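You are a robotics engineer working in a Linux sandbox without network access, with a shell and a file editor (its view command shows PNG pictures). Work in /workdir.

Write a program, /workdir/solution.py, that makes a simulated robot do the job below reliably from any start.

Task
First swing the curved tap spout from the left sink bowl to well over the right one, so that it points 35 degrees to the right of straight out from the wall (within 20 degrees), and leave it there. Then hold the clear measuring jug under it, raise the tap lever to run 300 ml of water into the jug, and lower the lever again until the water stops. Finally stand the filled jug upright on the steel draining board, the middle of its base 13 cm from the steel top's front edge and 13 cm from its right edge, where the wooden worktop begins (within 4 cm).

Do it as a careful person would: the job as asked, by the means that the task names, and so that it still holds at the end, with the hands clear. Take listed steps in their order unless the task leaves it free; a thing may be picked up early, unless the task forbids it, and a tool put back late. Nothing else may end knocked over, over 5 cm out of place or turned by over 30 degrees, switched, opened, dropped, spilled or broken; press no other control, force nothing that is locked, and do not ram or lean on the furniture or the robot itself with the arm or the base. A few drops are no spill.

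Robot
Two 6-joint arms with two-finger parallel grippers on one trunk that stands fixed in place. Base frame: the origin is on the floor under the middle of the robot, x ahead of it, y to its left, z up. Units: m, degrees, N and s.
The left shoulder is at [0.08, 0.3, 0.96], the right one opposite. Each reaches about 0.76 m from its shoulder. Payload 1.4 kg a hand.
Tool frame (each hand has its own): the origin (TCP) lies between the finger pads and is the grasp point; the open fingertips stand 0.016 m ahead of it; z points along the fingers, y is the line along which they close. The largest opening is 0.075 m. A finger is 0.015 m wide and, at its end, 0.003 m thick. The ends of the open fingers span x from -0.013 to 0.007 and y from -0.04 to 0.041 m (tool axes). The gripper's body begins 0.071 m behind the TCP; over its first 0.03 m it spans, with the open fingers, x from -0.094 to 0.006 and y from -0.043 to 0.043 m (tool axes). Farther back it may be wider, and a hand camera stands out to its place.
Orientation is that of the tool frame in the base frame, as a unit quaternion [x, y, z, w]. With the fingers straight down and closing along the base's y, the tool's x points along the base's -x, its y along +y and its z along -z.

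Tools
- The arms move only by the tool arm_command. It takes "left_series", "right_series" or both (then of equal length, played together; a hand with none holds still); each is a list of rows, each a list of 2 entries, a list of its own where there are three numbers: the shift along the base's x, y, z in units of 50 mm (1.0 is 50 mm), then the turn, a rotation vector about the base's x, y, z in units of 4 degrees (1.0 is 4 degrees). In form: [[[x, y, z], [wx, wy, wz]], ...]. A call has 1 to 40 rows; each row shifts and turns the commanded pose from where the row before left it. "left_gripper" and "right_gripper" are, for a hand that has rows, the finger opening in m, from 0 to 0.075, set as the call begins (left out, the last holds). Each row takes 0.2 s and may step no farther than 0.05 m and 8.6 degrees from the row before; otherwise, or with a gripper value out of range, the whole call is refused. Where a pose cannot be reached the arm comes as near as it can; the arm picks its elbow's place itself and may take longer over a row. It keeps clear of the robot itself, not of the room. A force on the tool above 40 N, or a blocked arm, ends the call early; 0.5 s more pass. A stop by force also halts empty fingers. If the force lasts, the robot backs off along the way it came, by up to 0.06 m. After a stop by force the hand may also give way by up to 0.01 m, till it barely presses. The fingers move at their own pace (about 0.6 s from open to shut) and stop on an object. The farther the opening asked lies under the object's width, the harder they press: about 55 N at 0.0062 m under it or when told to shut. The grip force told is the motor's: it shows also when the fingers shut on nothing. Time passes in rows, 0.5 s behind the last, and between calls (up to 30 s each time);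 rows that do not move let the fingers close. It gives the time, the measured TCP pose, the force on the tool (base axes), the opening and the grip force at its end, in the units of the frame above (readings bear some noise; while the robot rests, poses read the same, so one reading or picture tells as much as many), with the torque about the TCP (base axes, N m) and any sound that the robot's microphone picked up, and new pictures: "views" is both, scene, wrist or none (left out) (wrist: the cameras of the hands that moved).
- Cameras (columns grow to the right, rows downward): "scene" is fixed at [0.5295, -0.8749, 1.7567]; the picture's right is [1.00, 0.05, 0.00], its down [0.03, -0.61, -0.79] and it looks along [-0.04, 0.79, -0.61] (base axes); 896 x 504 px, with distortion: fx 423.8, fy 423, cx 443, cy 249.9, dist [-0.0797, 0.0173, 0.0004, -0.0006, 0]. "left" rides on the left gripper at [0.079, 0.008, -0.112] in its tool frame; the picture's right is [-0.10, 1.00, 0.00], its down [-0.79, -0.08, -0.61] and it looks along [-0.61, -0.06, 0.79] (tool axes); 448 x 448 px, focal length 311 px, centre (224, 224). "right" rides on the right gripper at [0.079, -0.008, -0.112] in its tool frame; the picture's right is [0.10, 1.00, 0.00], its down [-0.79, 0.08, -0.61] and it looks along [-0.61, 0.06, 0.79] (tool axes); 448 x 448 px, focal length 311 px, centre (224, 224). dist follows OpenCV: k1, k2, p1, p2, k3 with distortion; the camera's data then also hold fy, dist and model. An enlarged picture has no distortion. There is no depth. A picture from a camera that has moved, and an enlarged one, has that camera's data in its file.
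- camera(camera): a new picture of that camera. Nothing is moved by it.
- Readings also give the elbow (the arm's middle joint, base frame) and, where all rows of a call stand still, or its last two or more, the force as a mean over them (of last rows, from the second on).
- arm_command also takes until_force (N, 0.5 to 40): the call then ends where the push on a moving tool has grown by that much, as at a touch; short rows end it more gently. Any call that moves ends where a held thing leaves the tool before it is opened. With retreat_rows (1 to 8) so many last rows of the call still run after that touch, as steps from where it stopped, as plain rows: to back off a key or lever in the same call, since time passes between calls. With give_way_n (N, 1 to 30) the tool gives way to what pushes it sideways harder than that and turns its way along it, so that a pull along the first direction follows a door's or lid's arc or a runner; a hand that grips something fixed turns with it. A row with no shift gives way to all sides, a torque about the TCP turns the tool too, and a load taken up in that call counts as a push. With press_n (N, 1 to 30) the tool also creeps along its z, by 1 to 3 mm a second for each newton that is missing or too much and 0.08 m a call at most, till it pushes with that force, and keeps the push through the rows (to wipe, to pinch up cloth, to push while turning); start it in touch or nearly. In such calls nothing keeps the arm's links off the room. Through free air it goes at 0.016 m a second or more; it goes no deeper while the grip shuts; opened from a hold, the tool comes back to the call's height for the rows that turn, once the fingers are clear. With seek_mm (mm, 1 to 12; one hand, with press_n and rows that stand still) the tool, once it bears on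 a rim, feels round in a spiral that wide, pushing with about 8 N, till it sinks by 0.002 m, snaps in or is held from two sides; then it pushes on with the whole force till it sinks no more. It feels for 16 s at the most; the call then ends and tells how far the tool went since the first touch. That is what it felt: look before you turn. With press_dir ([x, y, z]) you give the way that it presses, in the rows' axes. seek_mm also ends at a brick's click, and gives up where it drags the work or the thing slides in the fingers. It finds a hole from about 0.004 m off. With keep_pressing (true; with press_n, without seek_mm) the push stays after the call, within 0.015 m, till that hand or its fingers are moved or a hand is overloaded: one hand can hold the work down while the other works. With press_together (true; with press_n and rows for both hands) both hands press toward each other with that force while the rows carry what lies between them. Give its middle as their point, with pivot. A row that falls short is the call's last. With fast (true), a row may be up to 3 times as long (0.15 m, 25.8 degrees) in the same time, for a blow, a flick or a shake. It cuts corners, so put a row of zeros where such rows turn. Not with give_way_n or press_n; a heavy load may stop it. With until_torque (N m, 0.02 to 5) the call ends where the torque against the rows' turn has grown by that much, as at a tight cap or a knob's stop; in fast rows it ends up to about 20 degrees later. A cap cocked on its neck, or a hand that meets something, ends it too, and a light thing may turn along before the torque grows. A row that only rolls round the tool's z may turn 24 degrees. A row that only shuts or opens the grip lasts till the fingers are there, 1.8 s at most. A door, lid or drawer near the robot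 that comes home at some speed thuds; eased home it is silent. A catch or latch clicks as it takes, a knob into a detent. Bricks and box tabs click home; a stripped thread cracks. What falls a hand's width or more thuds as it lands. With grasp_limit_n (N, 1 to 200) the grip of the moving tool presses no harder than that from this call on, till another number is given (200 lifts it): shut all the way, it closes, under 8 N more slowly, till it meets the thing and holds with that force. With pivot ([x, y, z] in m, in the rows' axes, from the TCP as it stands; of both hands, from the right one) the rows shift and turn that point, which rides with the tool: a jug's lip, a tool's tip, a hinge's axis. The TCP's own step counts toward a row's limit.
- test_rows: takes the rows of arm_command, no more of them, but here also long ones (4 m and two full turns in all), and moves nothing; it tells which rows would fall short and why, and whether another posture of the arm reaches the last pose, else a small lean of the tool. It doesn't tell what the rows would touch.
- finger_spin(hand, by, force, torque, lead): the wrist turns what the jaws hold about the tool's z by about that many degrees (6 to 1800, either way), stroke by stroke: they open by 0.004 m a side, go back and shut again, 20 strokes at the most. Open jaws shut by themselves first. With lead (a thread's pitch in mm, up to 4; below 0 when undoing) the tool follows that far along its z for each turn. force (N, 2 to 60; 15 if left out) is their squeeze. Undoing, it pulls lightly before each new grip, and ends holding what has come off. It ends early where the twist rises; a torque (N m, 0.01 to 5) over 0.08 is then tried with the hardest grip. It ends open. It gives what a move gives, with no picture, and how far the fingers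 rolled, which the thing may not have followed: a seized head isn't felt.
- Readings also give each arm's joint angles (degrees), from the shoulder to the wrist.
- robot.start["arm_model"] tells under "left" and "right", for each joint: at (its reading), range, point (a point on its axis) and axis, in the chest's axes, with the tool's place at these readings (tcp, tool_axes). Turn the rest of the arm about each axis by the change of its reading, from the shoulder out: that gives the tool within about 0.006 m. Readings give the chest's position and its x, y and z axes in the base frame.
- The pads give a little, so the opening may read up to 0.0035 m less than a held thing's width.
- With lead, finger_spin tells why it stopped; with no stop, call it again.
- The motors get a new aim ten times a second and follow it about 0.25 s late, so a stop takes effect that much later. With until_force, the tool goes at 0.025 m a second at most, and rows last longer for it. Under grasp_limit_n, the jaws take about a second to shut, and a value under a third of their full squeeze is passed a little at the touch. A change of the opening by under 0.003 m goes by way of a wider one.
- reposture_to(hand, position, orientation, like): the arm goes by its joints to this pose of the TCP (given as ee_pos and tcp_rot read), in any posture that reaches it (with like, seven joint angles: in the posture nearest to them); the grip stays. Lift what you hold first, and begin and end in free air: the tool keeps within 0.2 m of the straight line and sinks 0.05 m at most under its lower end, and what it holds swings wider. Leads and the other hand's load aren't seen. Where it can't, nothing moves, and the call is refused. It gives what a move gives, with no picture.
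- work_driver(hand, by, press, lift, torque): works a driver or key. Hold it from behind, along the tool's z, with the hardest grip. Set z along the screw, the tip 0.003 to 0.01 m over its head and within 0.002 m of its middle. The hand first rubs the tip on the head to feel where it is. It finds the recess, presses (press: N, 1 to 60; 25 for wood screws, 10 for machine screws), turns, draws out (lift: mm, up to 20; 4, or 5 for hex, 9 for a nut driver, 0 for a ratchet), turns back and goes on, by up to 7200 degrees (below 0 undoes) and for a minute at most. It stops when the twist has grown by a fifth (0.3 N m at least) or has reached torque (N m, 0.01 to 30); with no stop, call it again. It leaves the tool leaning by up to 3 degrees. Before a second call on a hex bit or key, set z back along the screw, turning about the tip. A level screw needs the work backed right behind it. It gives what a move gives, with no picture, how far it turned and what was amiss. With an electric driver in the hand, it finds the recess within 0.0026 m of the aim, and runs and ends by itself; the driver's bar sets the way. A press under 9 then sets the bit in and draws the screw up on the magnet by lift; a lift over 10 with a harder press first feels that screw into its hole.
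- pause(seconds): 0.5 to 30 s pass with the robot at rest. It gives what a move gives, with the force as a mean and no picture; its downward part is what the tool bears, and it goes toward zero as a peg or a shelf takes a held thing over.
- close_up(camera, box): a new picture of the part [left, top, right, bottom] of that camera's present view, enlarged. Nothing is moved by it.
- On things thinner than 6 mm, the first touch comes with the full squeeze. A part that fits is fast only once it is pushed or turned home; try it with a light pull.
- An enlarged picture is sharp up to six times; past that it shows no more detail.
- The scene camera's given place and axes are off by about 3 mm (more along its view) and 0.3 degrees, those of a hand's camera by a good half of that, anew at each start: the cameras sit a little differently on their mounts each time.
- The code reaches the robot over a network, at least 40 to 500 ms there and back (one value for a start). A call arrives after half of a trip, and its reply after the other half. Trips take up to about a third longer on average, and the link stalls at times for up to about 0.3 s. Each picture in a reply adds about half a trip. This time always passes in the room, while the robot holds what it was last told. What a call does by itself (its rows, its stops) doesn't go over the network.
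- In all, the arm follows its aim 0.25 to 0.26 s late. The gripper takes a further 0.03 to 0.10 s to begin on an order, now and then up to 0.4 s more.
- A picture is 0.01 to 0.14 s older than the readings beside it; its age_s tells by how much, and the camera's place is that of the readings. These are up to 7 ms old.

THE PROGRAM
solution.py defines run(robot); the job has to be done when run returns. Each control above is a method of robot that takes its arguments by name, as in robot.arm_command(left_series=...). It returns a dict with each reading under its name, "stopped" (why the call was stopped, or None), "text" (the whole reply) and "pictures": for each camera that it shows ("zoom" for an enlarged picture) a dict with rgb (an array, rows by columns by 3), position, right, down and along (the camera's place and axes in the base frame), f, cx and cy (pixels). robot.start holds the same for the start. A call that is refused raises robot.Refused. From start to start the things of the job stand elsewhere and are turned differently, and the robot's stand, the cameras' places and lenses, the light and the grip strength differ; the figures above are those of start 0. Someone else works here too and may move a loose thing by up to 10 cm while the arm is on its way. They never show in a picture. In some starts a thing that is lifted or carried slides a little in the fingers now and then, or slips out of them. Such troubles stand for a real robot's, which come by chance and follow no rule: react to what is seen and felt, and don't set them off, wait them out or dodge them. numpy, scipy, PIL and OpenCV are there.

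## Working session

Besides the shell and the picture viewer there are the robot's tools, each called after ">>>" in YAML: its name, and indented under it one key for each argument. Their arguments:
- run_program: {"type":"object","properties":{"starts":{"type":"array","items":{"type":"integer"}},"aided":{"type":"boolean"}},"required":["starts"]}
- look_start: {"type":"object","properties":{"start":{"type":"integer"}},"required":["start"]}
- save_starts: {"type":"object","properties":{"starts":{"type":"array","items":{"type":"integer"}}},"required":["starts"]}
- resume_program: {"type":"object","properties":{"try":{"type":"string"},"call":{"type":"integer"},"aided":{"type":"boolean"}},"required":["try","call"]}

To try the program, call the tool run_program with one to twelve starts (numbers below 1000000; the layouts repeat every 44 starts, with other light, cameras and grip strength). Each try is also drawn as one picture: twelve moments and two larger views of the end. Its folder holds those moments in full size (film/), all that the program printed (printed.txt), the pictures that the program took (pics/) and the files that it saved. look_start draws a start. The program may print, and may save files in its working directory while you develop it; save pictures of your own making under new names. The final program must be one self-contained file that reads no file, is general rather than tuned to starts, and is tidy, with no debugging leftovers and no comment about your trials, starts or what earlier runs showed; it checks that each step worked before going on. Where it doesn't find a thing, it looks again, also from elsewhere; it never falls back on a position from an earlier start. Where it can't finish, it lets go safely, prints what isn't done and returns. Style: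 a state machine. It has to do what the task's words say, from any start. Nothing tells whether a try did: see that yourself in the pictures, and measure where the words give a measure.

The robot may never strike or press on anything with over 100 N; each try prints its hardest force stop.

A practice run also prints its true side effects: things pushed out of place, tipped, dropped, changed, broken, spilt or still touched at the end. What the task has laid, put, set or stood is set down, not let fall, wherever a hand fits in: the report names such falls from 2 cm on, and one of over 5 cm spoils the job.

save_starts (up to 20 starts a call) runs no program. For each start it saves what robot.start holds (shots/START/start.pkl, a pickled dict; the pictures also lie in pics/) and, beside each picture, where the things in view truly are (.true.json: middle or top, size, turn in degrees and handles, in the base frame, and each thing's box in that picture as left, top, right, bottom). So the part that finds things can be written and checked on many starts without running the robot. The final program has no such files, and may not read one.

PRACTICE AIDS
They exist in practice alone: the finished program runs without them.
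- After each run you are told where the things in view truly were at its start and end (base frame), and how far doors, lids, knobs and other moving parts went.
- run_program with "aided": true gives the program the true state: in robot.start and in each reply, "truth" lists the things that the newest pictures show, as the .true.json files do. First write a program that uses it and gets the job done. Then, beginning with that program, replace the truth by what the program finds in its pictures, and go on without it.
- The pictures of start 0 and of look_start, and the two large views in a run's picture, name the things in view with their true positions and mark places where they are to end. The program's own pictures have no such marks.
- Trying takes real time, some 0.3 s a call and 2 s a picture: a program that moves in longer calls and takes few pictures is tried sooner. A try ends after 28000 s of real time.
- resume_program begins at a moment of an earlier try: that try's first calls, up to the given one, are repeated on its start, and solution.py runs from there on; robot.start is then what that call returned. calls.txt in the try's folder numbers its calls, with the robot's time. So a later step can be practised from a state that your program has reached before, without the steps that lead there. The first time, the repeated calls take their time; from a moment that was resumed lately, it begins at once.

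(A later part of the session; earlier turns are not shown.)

```bash
cd /workdir && cat src/40_job.py
```

```text
# ---------------------------------------------------------------- the job

GOAL = np.array([STEEL_FRONT + 0.13, STEEL_RIGHT + 0.13, BOARD_Z])
BOARD = (-0.48, -0.06), (-0.74, -0.34)
SPOUT_ANGLE = 35.0
VOLUME = 300.0
JUG_WEIGHT = 1.8
HANDLE_GRIP = hand_pose([0.0645, 0.0, 0.081], 180, 22)
OVER_HANDLE = hand_pose([0.12, 0.0, 0.165], 180, 48)
CARRY_HEIGHT = 0.034
STREAM_ROOM = 0.048
LEVER_PLAY, LEVER_FLOW = 4.8, 0.68  # degrees that the soft wrist loses; ml a row for each degree beyond them
LEVER_SHUT = [-6, -6, -3]  # presses it lightly to its stop
SINK_SEEN, KITCHEN_SEEN, SPOUT_SEEN, JUG_SEEN, WATER_SEEN = 0.12, 0.16, 0.12, 0.11, 0.32
MOST_VISITS = 10


class Job:
    """A state machine: each state does one step, checks it and returns the state that follows."""

    def __init__(self, robot):
        self.link = Link(robot)
        self.visits = Counter()
        self.spout = self.jug = None  # as last seen
        self.seat = None  # how the jug sits in the fingers, while they are shut on its handle
        self.on_lever = None  # the pose of the hand, while it is shut on the lever
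        self.volume = 0.0  # ml, as last seen in the jug
        self.dosed = self.dosed_then = 0.0  # ml that the lever's strokes should have given: by now, and by that time
        self.misses = 0
        self.stopped_arm = None
        self.tap_shut = True
        self.at_tap = self.jug_stood = self.giving_up = False

    def run(self):
        state = self.locate_sink
        while state:
            try:
                self.visits[state] += 1
                if self.visits[state] > MOST_VISITS:
                    raise Trouble(f"{state.__name__.replace('_', ' ')} was tried too often")
                state = state()
            except Stopped as stop:
                self.stopped_arm, state = stop.arm, self.recover
            except Trouble as trouble:
                print(f"Can't go on: {trouble}.")
                state = None if self.giving_up else self.give_up
        steps = {"swinging the spout over the right bowl": self.spout_swung,
                 f"running {VOLUME:.0f} ml into the jug (it holds {self.volume:.0f} ml)": abs(self.volume - VOLUME) < 25,
                 "shutting the tap": self.tap_shut,
                 "standing the jug at its place on the board": self.jug_stood}
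        undone = [step for step, done in steps.items() if not done]
        print(f"Not done: {'; '.join(undone)}." if undone else f"Done: the jug holds {self.volume:.0f} ml.")

    def note(self, *words):
        pass

    @property
    def spout_swung(self):
        return self.spout is not None and abs(self.spout - SPOUT_ANGLE) < 9

    @property
    def filled(self):
        return self.likely_volume > VOLUME - 7

    @property
    def gain(self):
        """How much water has run for each ml dosed."""
        return (self.volume + 30) / (self.dosed_then + 30)

    @property
    def likely_volume(self):
        return self.volume + self.gain * (self.dosed - self.dosed_then)

    @property
    def weight(self):
        return JUG_WEIGHT + 0.00981 * self.likely_volume

    @property
    def least_lean(self):
        """How far the held jug has to lean away from the hand, so that the soft wrist can lift it without stalling."""
        return np.clip(16 * (self.weight - 4.1), -10, 20)

    @property
    def holding(self):
        return self.seat is not None and 0.012 < self.jug_arm.gap < 0.026

    @property
    def held(self):
        """The jug's pose in the tool frame."""
        return HANDLE_GRIP.inverse() @ nudge(self.seat, HANDLE_MIDDLE)

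    # ---- looking

    def look(self, arm, first=False):
        """A picture of the hand's camera. The kitchen in it tells the arm where its hand truly is."""
        view, hand, clear = arm.view(), arm.pose, not (arm is self.jug_arm and self.holding)
        kitchen, quality = find_kitchen(view, hand.p, *((0.015, 3.5, 3) if first else (0.005, 0.8, 0)))
        if quality < KITCHEN_SEEN + 0.05 and clear and not first:
            wide, wide_quality = find_kitchen(view, hand.p, 0.015, 3.5, 3)
            if wide_quality > quality + 0.03:
                kitchen, quality = wide, wide_quality
        view.placed = quality > KITCHEN_SEEN
        if view.placed:
            arm.learn(kitchen.inverse() @ hand, clear)
            view.camera = arm.pose @ hand.inverse() @ view.camera
        self.note("look", arm.side, round(quality, 2), (1000 * (arm.pose.p - hand.p)).round(), turn_between(hand, arm.pose).round(1), *([arm.offsets[3:].round(1)] if first else []))
        return view

    def scene_view(self, points):
        picture = self.link.call("close_up", camera="scene", box=self.scene.box(points))["pictures"]["zoom"]
        return View(picture, self.to_sink)

    def see_jug(self, reach):
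        """Looks for the standing jug where it was last seen and within reach of there. Tells how far it has moved."""
        view, (x, y, _) = self.look(self.jug_arm), self.jug.p
        jug, quality = best_of([fit_standing_jug(view, self.jug), find_jug(view, (x - reach, x + reach), (y - reach, y + reach))])
        self.note("see jug", round(quality, 2), jug.p.round(3), round(azimuth_of(jug.R[:, 0])))
        if quality < JUG_SEEN:
            return np.inf
        moved = np.linalg.norm(jug.place(HANDLE_MIDDLE) - self.jug.place(HANDLE_MIDDLE))
        self.jug = upright([*jug.place(0.07 * UP)[:2], BOARD_Z], azimuth_of(jug.R[:, 0]))
        return moved

    def see_seat(self, view):
        """Measures anew how the jug sits in the fingers."""
        seat, quality = fit_seat(view, self.jug_arm.pose @ HANDLE_GRIP.inverse(), self.seat, self.dosed > 0)
        self.note("seat", round(quality, 2), (seat * [1000, 1000, 1000, 1, 1, 1]).round(1))
        if quality > JUG_SEEN:
            self.seat = seat
        return quality > JUG_SEEN

    def see_held_jug(self):
        return self.see_seat(self.look(self.jug_arm))

    def see_water(self):
        """Measures the water in the held jug, once it has come to rest. Tells whether it was seen."""
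        arm, most = self.jug_arm, self.volume + 1.5 * (self.dosed - self.dosed_then)
        for margin in 40, 150:
            self.link.call("pause", seconds=1.5)
            whole = arm.view()
            self.see_seat(whole)
            view = arm.view(whole.box((arm.pose @ self.held).place(np.r_[ring(0.06, -0.004), ring(0.06, 0.07)])))
            self.see_seat(view)
            volume, clearness = find_volume(view, arm.pose @ self.held, max(self.volume - margin, 30), most + margin)
            self.note("water", volume, round(clearness, 2), "expected", round(self.likely_volume))
            if clearness > WATER_SEEN:
                self.volume, self.dosed_then = volume, self.dosed
                return True
        return False

    # ---- planning

    def rest_pose(self, arm, azimuth=0.0, dip=35.0):
        return hand_pose(arm.mount + 0.33 * heading(azimuth) + 0.2 * UP, azimuth, dip)

    def out_of_sight_pose(self, rank):
        """A resting pose of the jug's arm that leaves the scene camera a clear view of the board."""
        arm, board = self.jug_arm, np.array([np.mean(BOARD[0]), np.mean(BOARD[1]), 1.0])
        sight = board + np.outer(np.linspace(0, 1, 30), self.scene.camera.p - board)
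        poses = [self.rest_pose(arm, azimuth) for azimuth in (40, 0, -35, -70)]
        poses.sort(key=lambda pose: -min(np.linalg.norm(sight - pose.place([0, 0, z]), axis=1).min() for z in (0, -0.2)))
        return poses[rank % 2]

    def outlet(self, angle, z):
        return z * UP - SPOUT_REACH * heading(angle)

    def handle_ease(self, jug):
        arm, grip = self.jug_arm, jug @ HANDLE_GRIP
        off_worktop = grip.place(-TCP_FROM_WRIST)[1] - (STEEL_RIGHT - 0.09)
        return min(arm.ease(grip), arm.ease(jug @ OVER_HANDLE), 400 * off_worktop, 70 - abs(arm.joints(grip)[4]))

    def plan_turn(self, jug):
        """A pinch on the rim, and where to stand the jug with it so that its handle faces the arm, or more nearly so."""
        arm, places = self.jug_arm, []
        for x, y, off in itertools.product((-0.33, -0.27, -0.21), (-0.45, -0.53), range(-110, 111, 10)):
            spot = np.array([x, y, BOARD_Z])
            place = upright(spot, arm.bearing(spot) + 180 + off)
            ease = self.handle_ease(place)
            places.append((min(ease, 20) if ease > 12 else -abs(off) / 4, place))
        places.sort(key=lambda entry: -entry[0])
        best, best_score = None, -np.inf
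        for dip, side, at in itertools.product((50, 40, 32), (1, -1), [*range(50, 141, 15), *range(-50, -141, -15)]):
            pinch = hand_pose(0.057 * heading(at) + 0.132 * UP, at + 90 * side, dip)

            def room(where):
                return min(arm.ease(where @ pinch), arm.ease((where @ pinch).shifted(0.07 * UP)))

            if room(jug) < 4:
                continue
            for merit, place in places:
                turn = azimuth_of((place @ pinch).R[:, 2]) - azimuth_of((jug @ pinch).R[:, 2])
                score = merit + 0.3 * dip - 0.03 * abs(turn) - 15 * np.linalg.norm(place.p - jug.p)
                if score > best_score and room(place) >= 4:
                    best, best_score = (pinch, place, turn), score
        if best is None:
            raise Trouble("the jug stands out of reach")
        return best

    def lifted(self, spot, azimuth):
        """The jug as it is carried over that spot, with its handle toward the azimuth."""
        jug = upright([*spot[:2], BOARD_Z + CARRY_HEIGHT], azimuth)
        return jug.turned(-max(self.least_lean, 0) * jug.R[:, 1], jug.place(-JUG_RADIUS * AHEAD))

    def over_bowl(self):
        spot = self.outlet(self.spout, 0.0)
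        bearing = self.jug_arm.bearing(spot)
        return self.lifted(spot - 0.135 * heading(bearing), bearing + 180)

    def under_spout(self):
        """The jug under the spout's mouth. Where the arm is short, the jug is held lower, leaning back and off centre."""
        arm, spot = self.jug_arm, self.outlet(self.spout, 0.915) - 0.006 * LEFT
        bearing = arm.bearing(spot)
        for short in np.arange(0, 0.041, 0.002):
            jug = upright(spot - short * heading(bearing) - min(short, 0.025) * UP, bearing + 180)
            lean = max(min(500 * (0.016 - short), 0), self.least_lean)
            jug = jug.turned(lean * heading(bearing + 90), jug.p + JUG_HEIGHT * UP)
            if arm.ease(jug @ self.held.inverse()) > 1:
                break
        return jug

    def stream_offset(self):
        """How far from the middle of the jug's mouth the water would fall."""
        mouth = (self.jug_arm.pose @ self.held).place(JUG_HEIGHT * UP)
        return np.hypot(*(mouth - self.outlet(self.spout, 0.0))[:2])

    def at_lever(self, back=0.0, up=0.0):
        """The fingers round the lever. Where the arm is short, they point up a little and take it nearer their tips."""
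        arm, pin = self.tap_arm, LEVER_PIVOT + 0.056 * UP
        for part in np.linspace(0, 1, 11):
            grip = hand_pose(pin, arm.bearing(pin), 2 - 12 * min(1.4 * part, 1))
            grip = grip.shifted((0.005 - 0.013 * part) * grip.R[:, 2])
            if arm.ease(grip) > 1:
                break
        if np.linalg.norm(arm.pose_at(arm.joints(grip)).p - grip.p) > 0.008:
            raise Trouble("the lever is out of the free hand's reach")
        return grip.shifted(-back * heading(arm.bearing(pin)) + up * UP)

    # ---- states: getting ready

    def locate_sink(self):
        picture = self.link.call("camera", camera="scene")["pictures"]["scene"]
        sink, quality = find_sink(View(picture, NO_CHANGE))
        self.note("sink", round(quality, 2), sink.p.round(3))
        if quality < SINK_SEEN:
            return self.locate_sink
        self.to_sink = sink.inverse()
        self.scene = View(picture, self.to_sink)
        middle = np.array([-0.2, -0.2, BOARD_Z])
        self.tap_arm, self.jug_arm = (Arm(self.link, side, sink.place(middle) - middle) for side in ("left", "right"))
        return self.place_hands

    def place_hands(self):
        """Raises each hand to face the tap and finds out where it truly is."""
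        for arm in self.tap_arm, self.jug_arm:
            if arm.pose.p[2] < 1.0:
                arm.glide(arm.pose.shifted((1.02 - arm.pose.p[2]) * UP))
            for more, dip in (0, 35), (-12, 27), (12, 42), (0, 20):
                arm.swing(self.rest_pose(arm, 0.6 * arm.bearing(0 * UP) + more, dip), grip=WIDE_OPEN)
                if self.look(arm, first=True).placed:
                    break
            else:
                raise Trouble(f"the {arm.side} camera doesn't show the kitchen")
        return self.check_spout

    # ---- states: the spout

    def check_spout(self):
        arm, retries = self.tap_arm, self.visits[self.check_spout] - self.visits[self.swing_spout] - 1
        bearing = arm.bearing(0 * UP) + (0, 8, -8)[retries % 3]
        arm.swing(hand_pose(1.15 * UP - 0.31 * heading(bearing), bearing, -5))
        view = self.look(arm)
        angle, quality = find_spout(view)
        self.note("spout", round(angle, 1), round(quality, 2))
        if quality < SPOUT_SEEN or not view.placed:
            return self.check_spout
        self.spout = angle
        return self.seek_jug if self.spout_swung else self.swing_spout

    def swing_spout(self):
        """Puts the open fingers astride the spout's mouth and pushes it round."""
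        arm, way = self.tap_arm, np.sign(SPOUT_ANGLE - self.spout)

        def astride(angle, pushing=0.0, back=0.0):
            outlet = self.outlet(angle, 1.176)
            bearing = arm.bearing(outlet)
            pose = hand_pose(outlet, bearing + np.clip(angle - bearing, -10, 20), -10)
            return pose.shifted(pose.R @ [0, -0.026 * way * pushing, 0.01 - back])

        first, last = self.spout, SPOUT_ANGLE + 2.5 * way
        arm.glide(astride(first, back=0.09))
        self.look(arm)
        arm.glide(astride(first))
        arm.glide(astride(first, 1))
        arm.move(lambda t: astride(first + t * (last - first), 1), 0.015)
        arm.glide(astride(SPOUT_ANGLE))
        arm.glide(astride(SPOUT_ANGLE, back=0.1))
        return self.check_spout

    # ---- states: getting hold of the jug

    def seek_jug(self):
        """Looks over the whole board with the scene camera; if that fails twice, part by part with the hand's."""
        if self.misses < 2:
            self.jug_arm.swing(self.out_of_sight_pose(self.misses), grip=WIDE_OPEN)
            view = self.scene_view(np.r_[grid(*BOARD, BOARD_Z), grid(*BOARD, BOARD_Z + JUG_HEIGHT)])
            self.jug, quality = find_jug(view, *BOARD)
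            self.note("scene jug", round(quality, 2), self.jug.p.round(3), round(azimuth_of(self.jug.R[:, 0])))
        elif self.misses < 6:
            self.jug = upright(grid(*(np.interp([0.25, 0.75], [0, 1], ends) for ends in BOARD), BOARD_Z)[self.misses - 2], 0)
        else:
            raise Trouble("the jug isn't to be seen on the board")
        return self.inspect_jug

    def inspect_jug(self):
        """Looks at the jug from close by, where it was last seen, and decides what to do with it."""
        arm, spot = self.jug_arm, self.jug.p
        bearing, distance = arm.bearing(spot), np.hypot(*(spot - arm.mount)[:2])
        above = (arm.mount + max(distance - 0.14, 0.22) * heading(bearing)) * [1, 1, 0] + 1.13 * UP
        arm.swing(hand_pose(above, bearing, 55), grip=WIDE_OPEN)
        if self.see_jug(0.12) == np.inf:
            self.misses += 1
            return self.seek_jug
        self.misses = 0
        if np.linalg.norm(self.jug.p - spot) > 0.04:
            return self.inspect_jug
        self.jug_stood = self.filled and np.linalg.norm(self.jug.p - GOAL) < 0.025
        if self.jug_stood or self.giving_up:
            return self.clear_hands
        return self.take_jug if self.handle_ease(self.jug) > 6 else self.turn_jug

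    def turn_jug(self):
        """Pinches the rim and turns the jug so that its handle can be reached."""
        arm = self.jug_arm
        pinch, place, turn = self.plan_turn(self.jug)
        self.note("turn", round(turn), place.p, round(azimuth_of(place.R[:, 0])), "dip", round(np.degrees(np.arcsin(-pinch.R[2, 2]))))
        turn_from = azimuth_of(self.jug.R[:, 0])
        arm.swing((self.jug @ pinch).shifted(0.07 * UP), grip=0.055)
        if self.see_jug(0.05) > 0.025:
            return self.inspect_jug
        jug, azimuth = self.jug, azimuth_of(self.jug.R[:, 0])
        turn += wrap(turn_from - azimuth)

        def lifted(t):
            return upright(jug.p + t * (place.p - jug.p) + 0.018 * UP, azimuth + t * turn) @ pinch

        arm.glide((jug @ pinch).shifted(0.04 * UP))
        arm.glide(jug @ pinch, 0.015)
        arm.settle(jug @ pinch)
        arm.set_grip(0.0)
        if 0.002 < arm.gap < 0.01:
            arm.load = self.weight, pinch.inverse().place(0.07 * UP)
            arm.glide(lifted(0), 0.01)
            arm.move(lifted, 0.025)
            arm.load = None
            arm.glide(place @ pinch, 0.008)
            self.jug = place
        arm.set_grip(0.045)
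        arm.glide(arm.pose.shifted(0.08 * UP), 0.015)
        return self.inspect_jug

    def take_jug(self):
        """Takes the handle deep between the fingers, so that their tips brace the jug's wall, and lifts it."""
        arm = self.jug_arm
        arm.swing(self.jug @ OVER_HANDLE, grip=WIDE_OPEN)
        if self.see_jug(0.05) > 0.015:
            return self.inspect_jug
        arm.glide(self.jug @ HANDLE_GRIP, 0.018)
        arm.settle(self.jug @ HANDLE_GRIP)
        arm.set_grip(0.0)
        off = HANDLE_GRIP @ arm.pose.inverse() @ self.jug
        self.seat = np.array([-0.0045, 0.0, off.place(HANDLE_MIDDLE)[2] - HANDLE_MIDDLE[2], 0.0, turn_between(NO_CHANGE, off)[1], 0.0])
        if not (self.holding and self.see_held_jug()):
            return self.let_go
        jug = arm.pose @ self.held
        self.carry(self.lifted(jug.p, azimuth_of(jug.R[:, 0])), 0.01, 0.01)
        return self.stand_jug if self.filled else self.hold_under_spout

    def carry(self, jug, step=0.02, within=None):
        """Takes the held jug to that pose and checks that it is still in the fingers."""
        arm = self.jug_arm
        arm.load = self.weight, self.held.place(0.05 * UP)
        arm.glide(jug @ self.held.inverse(), step)
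        if within:
            arm.settle(jug @ self.held.inverse(), within)
        if not self.holding:
            raise Stopped(arm)

    def let_go(self):
        """Opens the hand and draws it back from the handle."""
        arm = self.jug_arm
        jug = arm.pose @ self.held
        self.jug = upright([*jug.p[:2], BOARD_Z], azimuth_of(jug.R[:, 0]))
        arm.load = self.seat = None
        arm.set_grip(WIDE_OPEN)
        arm.glide(self.jug @ OVER_HANDLE, 0.018)
        return self.inspect_jug

    # ---- states: filling

    def hold_under_spout(self):
        if self.stream_offset() > 0.1:
            self.see_held_jug()
            self.carry(self.over_bowl())
        self.see_held_jug()
        for _ in range(3):
            self.carry(self.under_spout(), 0.012, 0.004)
            self.see_held_jug()
            miss = (self.jug_arm.pose @ self.held).p - self.under_spout().p
            self.note("under", (1000 * miss).round(), self.stream_offset())
            if np.linalg.norm(miss) < 0.008:
                break
        if self.stream_offset() > STREAM_ROOM:
            raise Trouble("the jug can't be held under the spout")
        return self.grip_lever

    def grip_lever(self):
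        arm = self.tap_arm
        arm.swing(self.at_lever(0.24, 0.08), grip=0.05)
        self.at_tap = True
        for back, up in (0.16, 0.04), (0.07, 0.01), (0.0, 0.0):
            arm.glide(self.at_lever(back, up), 0.025 if back else 0.012)
            self.look(arm)
        arm.settle(self.at_lever())
        arm.set_grip(0.0)
        if not 0.005 < arm.gap < 0.014:
            return self.leave_lever
        self.on_lever = arm.aim
        return self.fill

    def lever_rows(self, *angles):
        """The hand's roll about the lever's pivot now and after each row, and the water (ml) that a row gives there."""
        rolls = [-turn_between(self.on_lever, self.tap_arm.aim) @ AHEAD]
        for angle in angles:
            rolls += [*np.linspace(rolls[-1], angle, int(abs(angle - rolls[-1]) / 7.2) + 2)[1:]]
        return rolls, LEVER_FLOW * np.maximum(np.array(rolls) - LEVER_PLAY, 0)

    def turn_lever(self, *angles):
        """Rolls the hand, and the lever with it, through the angles in one call, and counts the water that this gives."""
        arm, (rolls, flows), began = self.tap_arm, self.lever_rows(*angles), self.link.readings["t"]
        self.dosed, self.tap_shut = self.dosed + flows[1:].sum(), False
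        arm.follow([arm.order_for(self.on_lever.turned(-roll * AHEAD, LEVER_PIVOT)) for roll in rolls[1:]])
        self.tap_shut = rolls[-1] < 0
        self.dosed += flows[0] * ((self.link.readings["t"] - began) / ROW_TIME - len(rolls[1:]))

    def fill(self):
        """Runs the water in a burst that falls a little short of what is missing, and reads the level."""
        if self.filled or self.giving_up or not self.holding or self.stream_offset() > STREAM_ROOM:
            return self.leave_lever
        if self.dosed > 2.5 * VOLUME:
            raise Trouble("the water in the jug doesn't rise as it should")
        if self.dosed == 0:
            self.turn_lever(22, 22)
            self.turn_lever(*LEVER_SHUT)
        else:
            missing = VOLUME - self.likely_volume
            dose = min(130, max(0.8 * missing, missing - 5)) / self.gain
            bursts = [[16 if dose > 30 else 12] * rows + LEVER_SHUT for rows in range(2, 25)]
            self.turn_lever(*min(bursts, key=lambda burst: abs(self.lever_rows(*burst)[1].sum() - dose)))
        self.note("dosed", round(self.dosed), round(self.gain, 2))
        self.jug_arm.load = self.weight, self.held.place(0.05 * UP)
        self.see_water()
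        return self.fill

    def leave_lever(self):
        """Lets go of the shut lever and checks that the water has stopped."""
        arm = self.tap_arm
        if self.on_lever:
            self.turn_lever(*LEVER_SHUT)
        self.on_lever = None
        arm.set_grip(0.05)
        arm.glide(self.at_lever(0.07, 0.01), 0.012)
        arm.glide(self.at_lever(0.24, 0.08))
        self.at_tap = False
        if not self.holding:
            return self.let_go
        before, measured = self.volume, self.dosed == self.dosed_then
        if self.dosed and self.see_water() and measured:
            self.tap_shut = self.volume < before + 12
        if not self.tap_shut:
            return self.grip_lever
        return self.leave_spout if self.filled or self.giving_up else self.hold_under_spout

    # ---- states: standing the jug

    def leave_spout(self):
        self.tap_arm.swing(self.rest_pose(self.tap_arm, 10))
        self.jug_arm.swing(self.over_bowl() @ self.held.inverse(), 0.015)
        self.carry(self.over_bowl(), 0.012, 0.008)
        return self.stand_jug

    def stand_jug(self):
        arm = self.jug_arm
        azimuth = max((arm.bearing(GOAL) + 180 + off for off in (-22, -28, 22, 28)),
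                      key=lambda azimuth: min(self.handle_ease(upright(GOAL, azimuth)), 15))
        self.see_held_jug()
        self.carry(self.lifted(GOAL, azimuth))
        self.see_held_jug()
        self.carry(upright(GOAL + 0.02 * UP, azimuth), 0.01, 0.008)
        arm.load = None
        arm.glide(upright(GOAL, azimuth) @ self.held.inverse(), 0.005)
        arm.settle(upright(GOAL, azimuth) @ self.held.inverse(), 0.008)
        return self.let_go

    def clear_hands(self):
        self.jug_arm.swing(self.rest_pose(self.jug_arm, 10))
        return None

    # ---- states: when something has gone wrong

    def recover(self):
        """After a move that ended early: gets the hand clear and picks the job up again."""
        arm = self.stopped_arm
        if self.at_tap:
            return self.leave_lever
        if arm is self.tap_arm and self.seat is None:
            arm.glide(arm.pose.shifted(-0.08 * arm.pose.R[:, 2]), 0.012)
            return self.check_spout
        if self.holding:
            return self.leave_spout if self.filled or self.giving_up else self.hold_under_spout
        if self.seat is not None:
            return self.let_go
        arm.load = None
        arm.set_grip(0.045)
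        arm.glide(arm.pose.shifted(max(1.11 - arm.pose.p[2], 0.02) * UP), 0.012)
        return self.seek_jug if self.spout_swung else self.place_hands

    def give_up(self):
        """Shuts the tap and stands the jug down, if the hands have them."""
        self.giving_up = True
        self.visits.clear()
        if self.at_tap:
            return self.leave_lever
        return self.leave_spout if self.holding else None


def run(robot):
    Job(robot).run()
```

```bash
cd /workdir && cat src/30_vision.py
```

```text
# ---------------------------------------------------------------- fitting outlines to pictures

SUB = 5  # points on each piece of an outline


class View:
    """A picture with its camera (axes: right, down, along); pixel centres lie at whole numbers."""

    def __init__(self, picture, correction):
        axes = np.c_[picture["right"], picture["down"], picture["along"]]
        self.camera = correction @ Pose(np.array(picture["position"], float), Rotation.from_matrix(axes).as_matrix())
        self.focal = np.array([picture["f"], picture.get("fy", picture["f"])])
        self.centre = np.array([picture["cx"], picture["cy"]]) - 0.5
        self.distortion = picture.get("dist")
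        self.tone = cv2.GaussianBlur(np.sqrt(picture["rgb"].astype(np.float32) + 8), (0, 0), 0.6)
        self.size = np.array(self.tone.shape[1::-1])
        self.hidden = np.zeros(self.tone.shape[:2], np.uint8)

    def pixels(self, points):
        seen = (points - self.camera.p) @ self.camera.R
        flat = seen[..., :2] / np.maximum(seen[..., 2:], 1e-3)
        if self.distortion is not None:
            k1, k2, p1, p2, k3 = self.distortion
            r = np.minimum((flat * flat).sum(-1, keepdims=True), 2.0)
            flat = flat * (1 + r * (k1 + r * (k2 + r * k3)) + 2 * (flat @ [p2, p1])[..., None]) + r * [p2, p1]
        return flat * self.focal + self.centre

    def shows(self, pixels):
        inside = np.all((pixels >= 1) & (pixels <= self.size - 2), -1)
        return inside & (sample(self.hidden, pixels, cv2.INTER_NEAREST) == 0)

    def near(self, pieces, margin):
        """Which pieces lie in the picture or within a margin (pixels) of it."""
        middle = self.pixels(pieces[:, SUB // 2])
        return np.all((middle > -margin) & (middle < self.size + margin), 1)

    def box(self, points):
        """A square part of the picture that holds the points, as far as they are in it."""
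        pixels = np.clip(self.pixels(points), 0, self.size)
        side = int(np.clip(np.ptp(pixels, axis=0).max(), 75, self.size.min()))
        corner = np.clip((pixels.min(0) + pixels.max(0) - side) / 2, 0, self.size - side).astype(int)
        return [*corner.tolist(), *(corner + side).tolist()]

    def hide(self, corners):
        hull = cv2.convexHull(self.pixels(corners).astype(np.int32))
        cv2.fillConvexPoly(self.hidden, hull, 1)
        cv2.polylines(self.hidden, [hull], True, 1, int(self.focal[0] / 45))


def sample(image, pixels, method=cv2.INTER_LINEAR):
    return cv2.remap(image, np.ascontiguousarray(pixels, np.float32), None, method, borderMode=cv2.BORDER_REPLICATE)


def split(line, count):
    """Cuts a polyline into that many pieces of SUB points each."""
    line = np.asarray(line, float)
    along = np.r_[0, np.cumsum(np.linalg.norm(np.diff(line, axis=0), axis=1))]
    at = (np.arange(count * SUB) + 0.5) / (count * SUB) * along[-1]
    return np.stack([np.interp(at, along, line[:, k]) for k in range(3)], -1).reshape(count, SUB, 3)


def normals(pieces):
    along = np.gradient(pieces, axis=-2)
    along /= np.linalg.norm(along, axis=-1, keepdims=True) + 1e-9
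    return along[..., ::-1] * [-1, 1]


def edge_profiles(view, pieces, reach, sigma):
    """The strength of edges and thin lines across each piece, from -reach to reach pixels; zero where nothing is seen."""
    steps = np.arange(-reach - 4, reach + 5)
    at = pieces[:, :, None] + steps[:, None] * normals(pieces)[:, :, None]
    tone = sample(view.tone, at.reshape(-1, len(steps), 2)).reshape(len(pieces), SUB, len(steps), 3).mean(1)
    tone -= tone.mean(1, keepdims=True)
    slope, curve = (gaussian_filter1d(tone, sigma, axis=1, order=order, truncate=5) for order in (1, 2))
    edge = np.sqrt((slope**2 + 1.5 * (sigma * curve) ** 2).mean(-1))
    seen = view.shows(at[:, SUB // 2])
    if not seen.any():
        return np.zeros((len(pieces), 2 * reach + 1))
    edge /= edge + 2.5 * np.percentile(edge[seen], 30) + gaussian_filter1d(edge, 4 * sigma, axis=1) + 1e-6
    return np.where(seen, edge - np.median(edge[seen]), 0)[:, 4:-4]


def fit(view, outline_at, start, spread, reaches, expected=None, sigma=1.0, tries=800):
    """The parameters x at which the pieces outline_at(x) lie best on the picture's edges, and how well they do.

    They are expected within about spread of expected. Each round takes the pieces' shifts as linear in x
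    and narrows a random search from its reach (pixels) down to a fraction of a pixel."""
    random = np.random.default_rng(0)
    x, spread, middle = np.array(start, float), np.array(spread, float), SUB // 2
    expected = x if expected is None else np.array(expected, float)
    for reach in reaches:
        pieces = outline_at(x)
        across = normals(pieces)[:, middle]
        shift = np.stack([((outline_at(x + d) - pieces)[:, middle] * across).sum(-1) for d in np.diag(spread / 100)]) * 100
        edges = edge_profiles(view, pieces, reach, sigma)
        seen = edges.any(1) & (np.abs(shift).max(0) < 1000)
        if seen.sum() < 8:
            return x, 0.0
        edges, shift = edges[seen], shift[:, seen]
        stiffness, rows = shift @ shift.T * len(x) / len(edges), np.arange(len(edges)) * (2 * reach + 2)
        best = np.zeros((1, len(x)))
        for width in np.geomspace(0.7 * reach, 0.25, 12):
            table = edges
            if width > 1.5:
                table = gaussian_filter1d(maximum_filter1d(edges, 2 * int(width / 3) + 1, axis=1), width / 6 + 0.3, axis=1)
            table = np.c_[table, table[:, -1]]
            table[:, [0, -2, -1]] = np.median(table)
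            jump = np.linalg.cholesky(np.linalg.inv(np.eye(len(x)) + stiffness / width**2))
            trial = np.r_[best, best[random.integers(len(best), size=tries)] + random.standard_normal((tries, len(x))) @ jump.T]
            part, whole = np.modf(np.clip(trial @ shift + reach, 0, 2 * reach))
            index = whole.astype(int) + rows
            gain = (table.flat[index] * (1 - part) + table.flat[index + 1] * part).sum(1)
            order = np.argsort(0.125 * ((trial + (x - expected) / spread) ** 2).sum(1) - gain)
            best = trial[order[:max(3, int(tries / 25 * min(1, width / 3)))]]
        x = x + best[0] * spread
    pieces = outline_at(x)
    shown = view.shows(pieces)[:, middle].sum()
    return x, edge_profiles(view, pieces, 12, sigma)[:, 12].sum() / max(shown, 0.25 * len(pieces))


def agreement(view, candidates, blur):
    """How well each candidate's pieces (given by their two ends) run along the edges that lie near them."""
    gx, gy = (cv2.Sobel(view.tone, cv2.CV_32F, dx, 1 - dx) for dx in (1, 0))
    field = np.dstack([(gx * gx - gy * gy).sum(-1), (2 * gx * gy).sum(-1), (gx * gx + gy * gy).sum(-1)])
    field = cv2.GaussianBlur(field, (0, 0), 1.0)
    energy = field[..., 2]
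    scale = energy + 4 * np.percentile(energy, 30) + 0.5 * cv2.GaussianBlur(energy, (0, 0), 5) + 1e-6
    field = cv2.GaussianBlur(field[..., :2] * ((view.hidden == 0) / scale)[..., None], (0, 0), blur)
    scores = []
    for some in np.array_split(candidates, len(candidates) // 500 + 1):
        ends = view.pixels(some)
        along, middles = ends[..., 1, :] - ends[..., 0, :], ends.mean(-2)
        dx, dy = along[..., 0], along[..., 1]
        found = sample(field, middles) * (view.shows(middles) / (dx * dx + dy * dy + 1e-9))[..., None]
        scores.append((found[..., 0] * (dy * dy - dx * dx) - found[..., 1] * 2 * dx * dy).mean(-1))
    return np.concatenate(scores)


def search(view, pieces, about, spread, seed=0, tries=3000):
    """A coarse shift and turn (6 numbers, within about spread) that lays the pieces along the picture's edges."""
    random = np.random.default_rng(seed)
    ends = random.permutation(pieces[view.near(pieces, 40)])[:160, [0, -1]].reshape(-1, 3) - about
    best = np.zeros((1, 6))
    for width, blur in (1.2, 9.0), (0.5, 6.0), (0.2, 4.0), (0.08, 2.5), (0.04, 1.5):
        trial = best[random.integers(len(best), size=tries)] + width * random.standard_normal((tries, 6))
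        turns = Rotation.from_rotvec(np.radians(trial[:, 3:] * spread[3:])).as_matrix()
        moved = ends @ turns.transpose(0, 2, 1) + about + trial[:, None, :3] * spread[:3]
        score = agreement(view, moved.reshape(tries, -1, 2, 3), blur)
        best = trial[np.argsort(0.005 * score.max() * (trial**2).sum(1) - score)[:tries // 100]]
    return best[0] * spread


def fit_shape(view, shape, place, start, spread, reaches, expected=None):
    """The parameters x at which shape(eye), put at the pose place(x), lies best on the edges, and how well it does."""
    def pieces_at(x):
        pose = place(x)
        return pose.place(shape(pose.inverse().place(view.camera.p)))

    keep = view.near(pieces_at(np.array(start, float)), 20)
    if keep.sum() < 8:
        return start, 0.0
    return fit(view, lambda x: view.pixels(pieces_at(x)[keep]), start, spread, reaches, expected)


def fit_rigid(view, shape, pose, about, spread, reaches=(8, 4), start=np.zeros(6)):
    """The pose, near the given one, that fits the shape best, and the quality. It turns about a point of its own frame."""
    x, quality = fit_shape(view, shape, lambda x: pose @ nudge(x, about), start, spread, reaches, np.zeros(6))
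    return pose @ nudge(x, about), quality


def nudge(x, about):
    """The motion that turns by x[3:6] about a point and shifts by x[:3]."""
    return Pose(x[:3], np.eye(3)).turned(x[3:6], about + x[:3])


# ---------------------------------------------------------------- shapes of the things

def tube(centre, u, w, eye, taper=0.0):
    """The two outlines, seen from the eye, of a tube along centre whose cross-sections have the half axes u and w."""
    u, w, sight = np.broadcast_to(u, centre.shape), np.broadcast_to(w, centre.shape), eye - centre
    axis = np.cross(u, w)
    axis = axis / np.linalg.norm(axis, axis=1, keepdims=True)
    a, b = (sight * u).sum(1) / (u * u).sum(1), (sight * w).sum(1) / (w * w).sum(1)
    width = 1 + taper * (sight * axis).sum(1) / np.linalg.norm(u, axis=1)
    facing, half = np.arctan2(b, a), np.arccos(np.clip(width / np.hypot(a, b), -1, 1))
    return [centre + np.cos(at)[:, None] * u + np.sin(at)[:, None] * w for at in (facing + half, facing - half)]


def ring(radius, z, first=0.0, last=360.0):
    at = np.radians(np.linspace(first, last, 73))
    return np.c_[radius * np.cos(at), radius * np.sin(at), 0 * at + z]


def rounded_box(x0, x1, y0, y1, radius, z):
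    corners = [(x1 - radius, y1 - radius), (x0 + radius, y1 - radius), (x0 + radius, y0 + radius), (x1 - radius, y0 + radius)]
    line = np.concatenate([ring(radius, z, 90 * k, 90 * k + 90) + [x, y, 0] for k, (x, y) in enumerate(corners)])
    return np.r_[line, line[:1]]


# The sink unit, in its own frame: the base's axes, with the origin on the floor under the tap.
AHEAD, LEFT = np.eye(3)[:2]
BOARD_Z = 0.897
STEEL_FRONT, STEEL_RIGHT = -0.485, -0.678
SPOUT_REACH = 0.149
LEVER_PIVOT = np.array([0.0, 0.0585, 0.96])
COUNTER = np.concatenate([
    split(rounded_box(-0.3585, 0.0326, -0.3325, -0.0155, 0.089, BOARD_Z), 40),
    split(rounded_box(-0.3623, 0.0223, 0.0198, 0.345, 0.089, BOARD_Z), 40),
    split([[-0.474, -1.0, 0.9], [-0.474, 0.7, 0.9]], 40),
    split([[0.1584, -1.0, 0.9017], [0.1584, 0.7, 0.9017]], 40),
    split([[-0.47, -0.6804, 0.9], [0.14, -0.6804, 0.9]], 20)])
WALL = np.concatenate([
    *(split([[0.16, y, 0.92], [0.16, y, 1.5]], 14) for y in 0.1311 * np.arange(-8, 6) - 0.0202),
    split([[0.1572, -0.68, 1.1866], [0.1572, 0.7, 1.1866]], 50),
    split([[0.1568, -1.0, 1.531], [0.1568, 0.7, 1.531]], 30)])


def spout_shape(eye, angle):
    """The swan neck, swung that many degrees to the right."""
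    out, bend = -heading(angle), np.radians(np.r_[0, np.linspace(0, 180, 19), 180])
    across = np.outer(np.sin(bend), UP) - np.outer(np.cos(bend), out)
    centre = SPOUT_REACH / 2 * (out + across) + 1.1754 * UP
    centre[[0, -1], 2] = 1.0, 1.1524
    mouth, facing = SPOUT_REACH * out, azimuth_of(eye - SPOUT_REACH * out)
    lines = tube(centre, 0.0106 * across, 0.0106 * np.cross(UP, out), eye)
    return np.concatenate([*(split(line, 28) for line in lines), split(ring(0.0106, 1.1524, facing - 80, facing + 80) + mouth, 3)])


def mixer_shape(eye):
    """The tap's body, its side barrel and the shut lever."""
    facing, rising = azimuth_of(eye), azimuth_of((eye - LEVER_PIVOT)[[0, 2]])
    body = tube(np.outer([0.91, 0.99], UP), 0.0204 * AHEAD, 0.0204 * LEFT, eye)
    barrel = tube(np.outer([0.025, 0.0763], LEFT) + 0.96 * UP, 0.0185 * UP, 0.0185 * AHEAD, eye)
    lever = tube(np.outer([0.025, 0.0756], UP) + LEVER_PIVOT, 0.0038 * AHEAD, 0.0038 * LEFT, eye)
    seams = [ring(0.0185, y, rising - 75, rising + 75)[:, [0, 2, 1]] + 0.96 * UP for y in (0.0515, 0.0763)]
    return np.concatenate([split(line, 4) for line in (*body, *barrel, *lever, *seams, ring(0.0204, 0.99, facing - 80, facing + 80))])


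def kitchen_shape(eye):
    riser = tube(np.outer([1.0, 1.17], UP), 0.0106 * AHEAD, 0.0106 * LEFT, eye)
    return np.concatenate([COUNTER, WALL, mixer_shape(eye), *(split(line, 10) for line in riser)])


# The jug, in its own frame: the origin in the middle of its base, x toward the handle.
JUG_HEIGHT, JUG_RADIUS, JUG_TAPER = 0.1445, 0.0505, 0.0625
JUG_FLOOR, JUG_WALL = 0.0047, 0.0018
MARKS = np.array([0.0216, 0.0376, 0.0532, 0.068, 0.082, 0.0957, 0.1087, 0.121])  # one for each 125 ml
HANDLE_MIDDLE = np.array([0.096, 0.0, 0.097])
HANDLE_LINE = split([[0.0937, 0, 0.0423], *(ring(0.0172, 0, 0, 90)[:, [0, 2, 1]] + [0.0798, 0, 0.1157]), [0.06, 0, 0.132]], 14)
RIM = ring(1.0, 0.0) * (0.0595 + 0.0122 * np.exp(-((np.linspace(-180, 180, 73) / 17) ** 2)))[:, None] + JUG_HEIGHT * UP
LIP = split(RIM[30:43], 8)
SCALE = np.concatenate([split(ring(JUG_RADIUS + JUG_TAPER * z, z, -113, (-102, -95)[k % 2]), 1) for k, z in enumerate(MARKS)])


def wall_shape(eye):
    heights = np.linspace(0.008, 0.135, 8)[:, None]
    radii = JUG_RADIUS + JUG_TAPER * heights
    return np.concatenate([split(line, 14) for line in tube(heights * UP, radii * AHEAD, radii * LEFT, eye, JUG_TAPER)])


def handle_shape(eye):
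    """An oval bar that leaves the wall under the rim, bends down and ends free in a round tip."""
    centre, half_axes = HANDLE_LINE.reshape(-1, 3), np.array([0.006, 0.011, 0.0114])
    across = np.cross(LEFT, np.gradient(centre, axis=0))
    across /= np.linalg.norm(across, axis=1, keepdims=True)
    sight = (eye - centre[0]) / half_axes
    sideways, arc = np.cross(sight, UP), np.linspace(0, np.pi, 19)
    axes = [axis / np.linalg.norm(axis) for axis in (sideways, np.cross(sight, sideways))]
    tip = centre[0] + np.c_[np.cos(arc), np.sin(arc)] @ axes * half_axes
    lines = tube(centre, half_axes[0] * across, half_axes[1] * LEFT, eye)
    return np.concatenate([*(line.reshape(-1, SUB, 3) for line in lines), split(tip, 6)])


def beaker_shape(eye, volume, rim=ring(0.0595, JUG_HEIGHT)):
    """The standing jug without its handle: with the water's edge or, if empty, the ring in which it touches the board."""
    level, facing = level_of(volume), azimuth_of(eye)
    inside = ring(JUG_RADIUS - JUG_WALL + JUG_TAPER * level, level) if volume else ring(0.04, 0.0)
    base = ring(0.0507, 0.0026, facing - 90, facing + 90) if volume else ring(0.0507, 0.0026)
    return np.r_[split(rim, 48), split(base, 24), split(inside, 32), wall_shape(eye)]


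def jug_shape(eye, volume):
    return np.r_[beaker_shape(eye, volume, RIM), handle_shape(eye), SCALE]


def held_shape(eye, wet):
    """The jug as the hand that holds it sees it. Water hides the far side of the base and fills the floor's corner."""
    floor = ring(0.049, JUG_FLOOR, -75, 75) if wet else ring(0.048, 0.006, -75, 75)
    base = split(ring(0.0507, 0.0026, -75, 75), 16) if wet else split(ring(0.0507, 0.0026), 36)
    return np.r_[base, split(floor, 16), wall_shape(eye), handle_shape(eye), SCALE]


def water_edges(levels, ups):
    """The edges, as pairs of points, of water at those levels on the jug's axis; ups are given in the jug's frame."""
    out, levels = ring(1.0, 0.0)[::2], levels[:, None]
    slope = -ups @ out.T / ups[:, 2:]
    radius = (JUG_RADIUS - JUG_WALL + JUG_TAPER * levels) / (1 - JUG_TAPER * slope)
    edge = out * radius[..., None] + (levels + slope * radius)[..., None] * UP
    return np.stack([edge[:, :-1], edge[:, 1:]], 2)


def level_of(volume):
    return np.interp(volume, 125.0 * np.arange(len(MARKS) + 1), np.r_[JUG_FLOOR, MARKS])


# ---------------------------------------------------------------- finding the things

NO_CHANGE = Pose(np.zeros(3), np.eye(3))
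STANDING_PLAY = np.array([0.004, 0.004, 0.0015, 0.5, 0.5, 2.0])


def best_of(findings):
    return max(findings, key=lambda finding: finding[1])


def grid(xs, ys, z):
    return np.stack(np.meshgrid(xs, ys, [z]), -1).reshape(-1, 3)


def find_sink(view):
    """The pose of the sink unit as the scene camera sees it, and the quality of the fit."""
    places = grid(np.arange(0.55, 1.0, 0.01), np.arange(-0.6, 0.7, 0.01), 0.0)
    score = agreement(view, COUNTER[::2, [0, -1]] + places[:, None, None], 1.5)
    warmth = np.clip(5 * (view.tone[..., 0] - view.tone[..., 2]) / view.tone.mean(-1), 0, 1)
    for wooden, ys in (1, np.linspace(-0.76, -0.7, 4)), (-1, np.linspace(-0.66, -0.52, 4)):
        patch = grid(np.linspace(-0.42, 0.1, 6), ys, 0.9)
        score += 0.3 * wooden * sample(warmth, view.pixels(patch + places[:, None])).mean(-1)
    spread = np.array([0.015, 0.015, 0.003, 0.25, 0.25, 0.25])
    sink = upright(places[np.argmax(score)], 0)
    return fit_rigid(view, lambda eye: np.r_[COUNTER, WALL], sink, view.camera.p - sink.p, spread, (10, 4, 3))


def find_kitchen(view, hand, shift, turn, searches):
    """Where a hand's camera sees the kitchen, if the hand is within about shift and turn of its place, and the quality."""
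    spread = np.repeat([shift, turn], 3)
    starts = [np.zeros(6), *(search(view, kitchen_shape(view.camera.p), hand, spread, seed) for seed in range(searches))]
    return best_of(fit_rigid(view, kitchen_shape, NO_CHANGE, hand, spread, (12, 4), start) for start in starts)


def find_spout(view):
    """The spout's angle and the quality of the fit."""
    eye, angles = view.camera.p, np.arange(-70.0, 71.0)
    score = agreement(view, np.array([spout_shape(eye, angle)[:, [0, -1]] for angle in angles]), 2.5)
    x, quality = fit(view, lambda x: view.pixels(spout_shape(eye, x[3]) + x[:3]),
                     [0, 0, 0, angles[np.argmax(score)]], [0.001, 0.001, 0.001, 2.0], (12, 6))
    return x[3], quality


def fit_seat(view, gripped, seat, wet):
    """How the jug has moved from the pose at which it was to be gripped, and the quality of the fit.

    The pads keep the handle in their plane, where it can slide and tip; it can also turn a little about itself."""
    spread, expected = np.array([0.0015, 0.0005, 0.002, 0.4, 1.2, 1.5]), seat * [1, 0, 1, 0, 1, 0.5]
    return best_of(fit_shape(view, lambda eye: held_shape(eye, wet), lambda x: gripped @ nudge(x, HANDLE_MIDDLE),
                             seat + [0, 0, slide, 0, 0, 0], spread, (14, 5), expected) for slide in (0, -0.004, -0.008))


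def find_volume(view, jug, least, most):
    """The water (ml) in a held jug, which is thought to lie between least and most, and how clearly its surface shows."""
    best, blur = np.array([(least + most) / 2, 0.0, 0.0]), 2.5  # the volume and the surface's two slopes
    for volumes, slopes in (np.arange(least, most, 4.0) - best[0], np.linspace(-0.05, 0.05, 7)), (np.arange(-6, 7), np.linspace(-0.016, 0.016, 9)):
        trials = best + np.stack(np.meshgrid(volumes, slopes, slopes), -1).reshape(-1, 3)
        edges = jug.place(water_edges(level_of(trials[:, 0]), jug.R[2] + trials[:, [1, 2, 0]] * [1, 1, 0]))
        near, far = agreement(view, edges[:, np.r_[:8, 28:36]], blur), agreement(view, edges[:, 10:26], 1.3 * blur)
        from_above = view.camera.p[2] > edges[..., 2].mean((1, 2))
        clearness = np.where(from_above, 0.5 * (near + far), near)
        pick = np.argmax(clearness - 15 * (trials[:, 1:] ** 2).sum(1))
        best, blur = trials[pick], 1.0
    return best[0], clearness[pick]


def find_beaker(view, xs, ys, volume):
    """Where in that area the jug stands, whichever way it is turned, and the quality of the fit."""
    eye, places = view.camera.p, grid(np.arange(*xs, 0.005), np.arange(*ys, 0.005), BOARD_Z)
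    outline = beaker_shape(eye - places.mean(0), volume)[::2, [0, -1]]
    score, found = agreement(view, outline + places[:, None, None], 0.003 * view.focal[0] / np.linalg.norm(eye - places.mean(0))), []
    for _ in range(3):
        place = places[np.argmax(score)]
        score[np.linalg.norm(places - place, axis=1) < 0.015] = -1
        found.append(fit_rigid(view, lambda eye: beaker_shape(eye, volume), upright(place, 0), 0 * UP, STANDING_PLAY, (14,)))
    return best_of(found)


def find_jug(view, beaker, volume):
    """The pose of the jug, which stands about where the beaker does, and the quality of the fit."""
    beaker, _ = fit_rigid(view, lambda eye: beaker_shape(eye, volume), beaker, 0 * UP, STANDING_PLAY, (20, 8))
    jugs = [beaker @ upright(0 * UP, azimuth) for azimuth in range(360)]
    turned = np.array([jug.place(np.r_[handle_shape(jug.inverse().place(view.camera.p)), LIP, SCALE][:, [0, -1]]) for jug in jugs])
    score = agreement(view, turned, 2.0)
    peaks = np.argsort(-score * (score == maximum_filter1d(score, 15, mode="wrap")))[:4]
    return best_of(fit_rigid(view, lambda eye: jug_shape(eye, volume), jugs[peak], 0 * UP, STANDING_PLAY, (8, 4)) for peak in peaks)
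```

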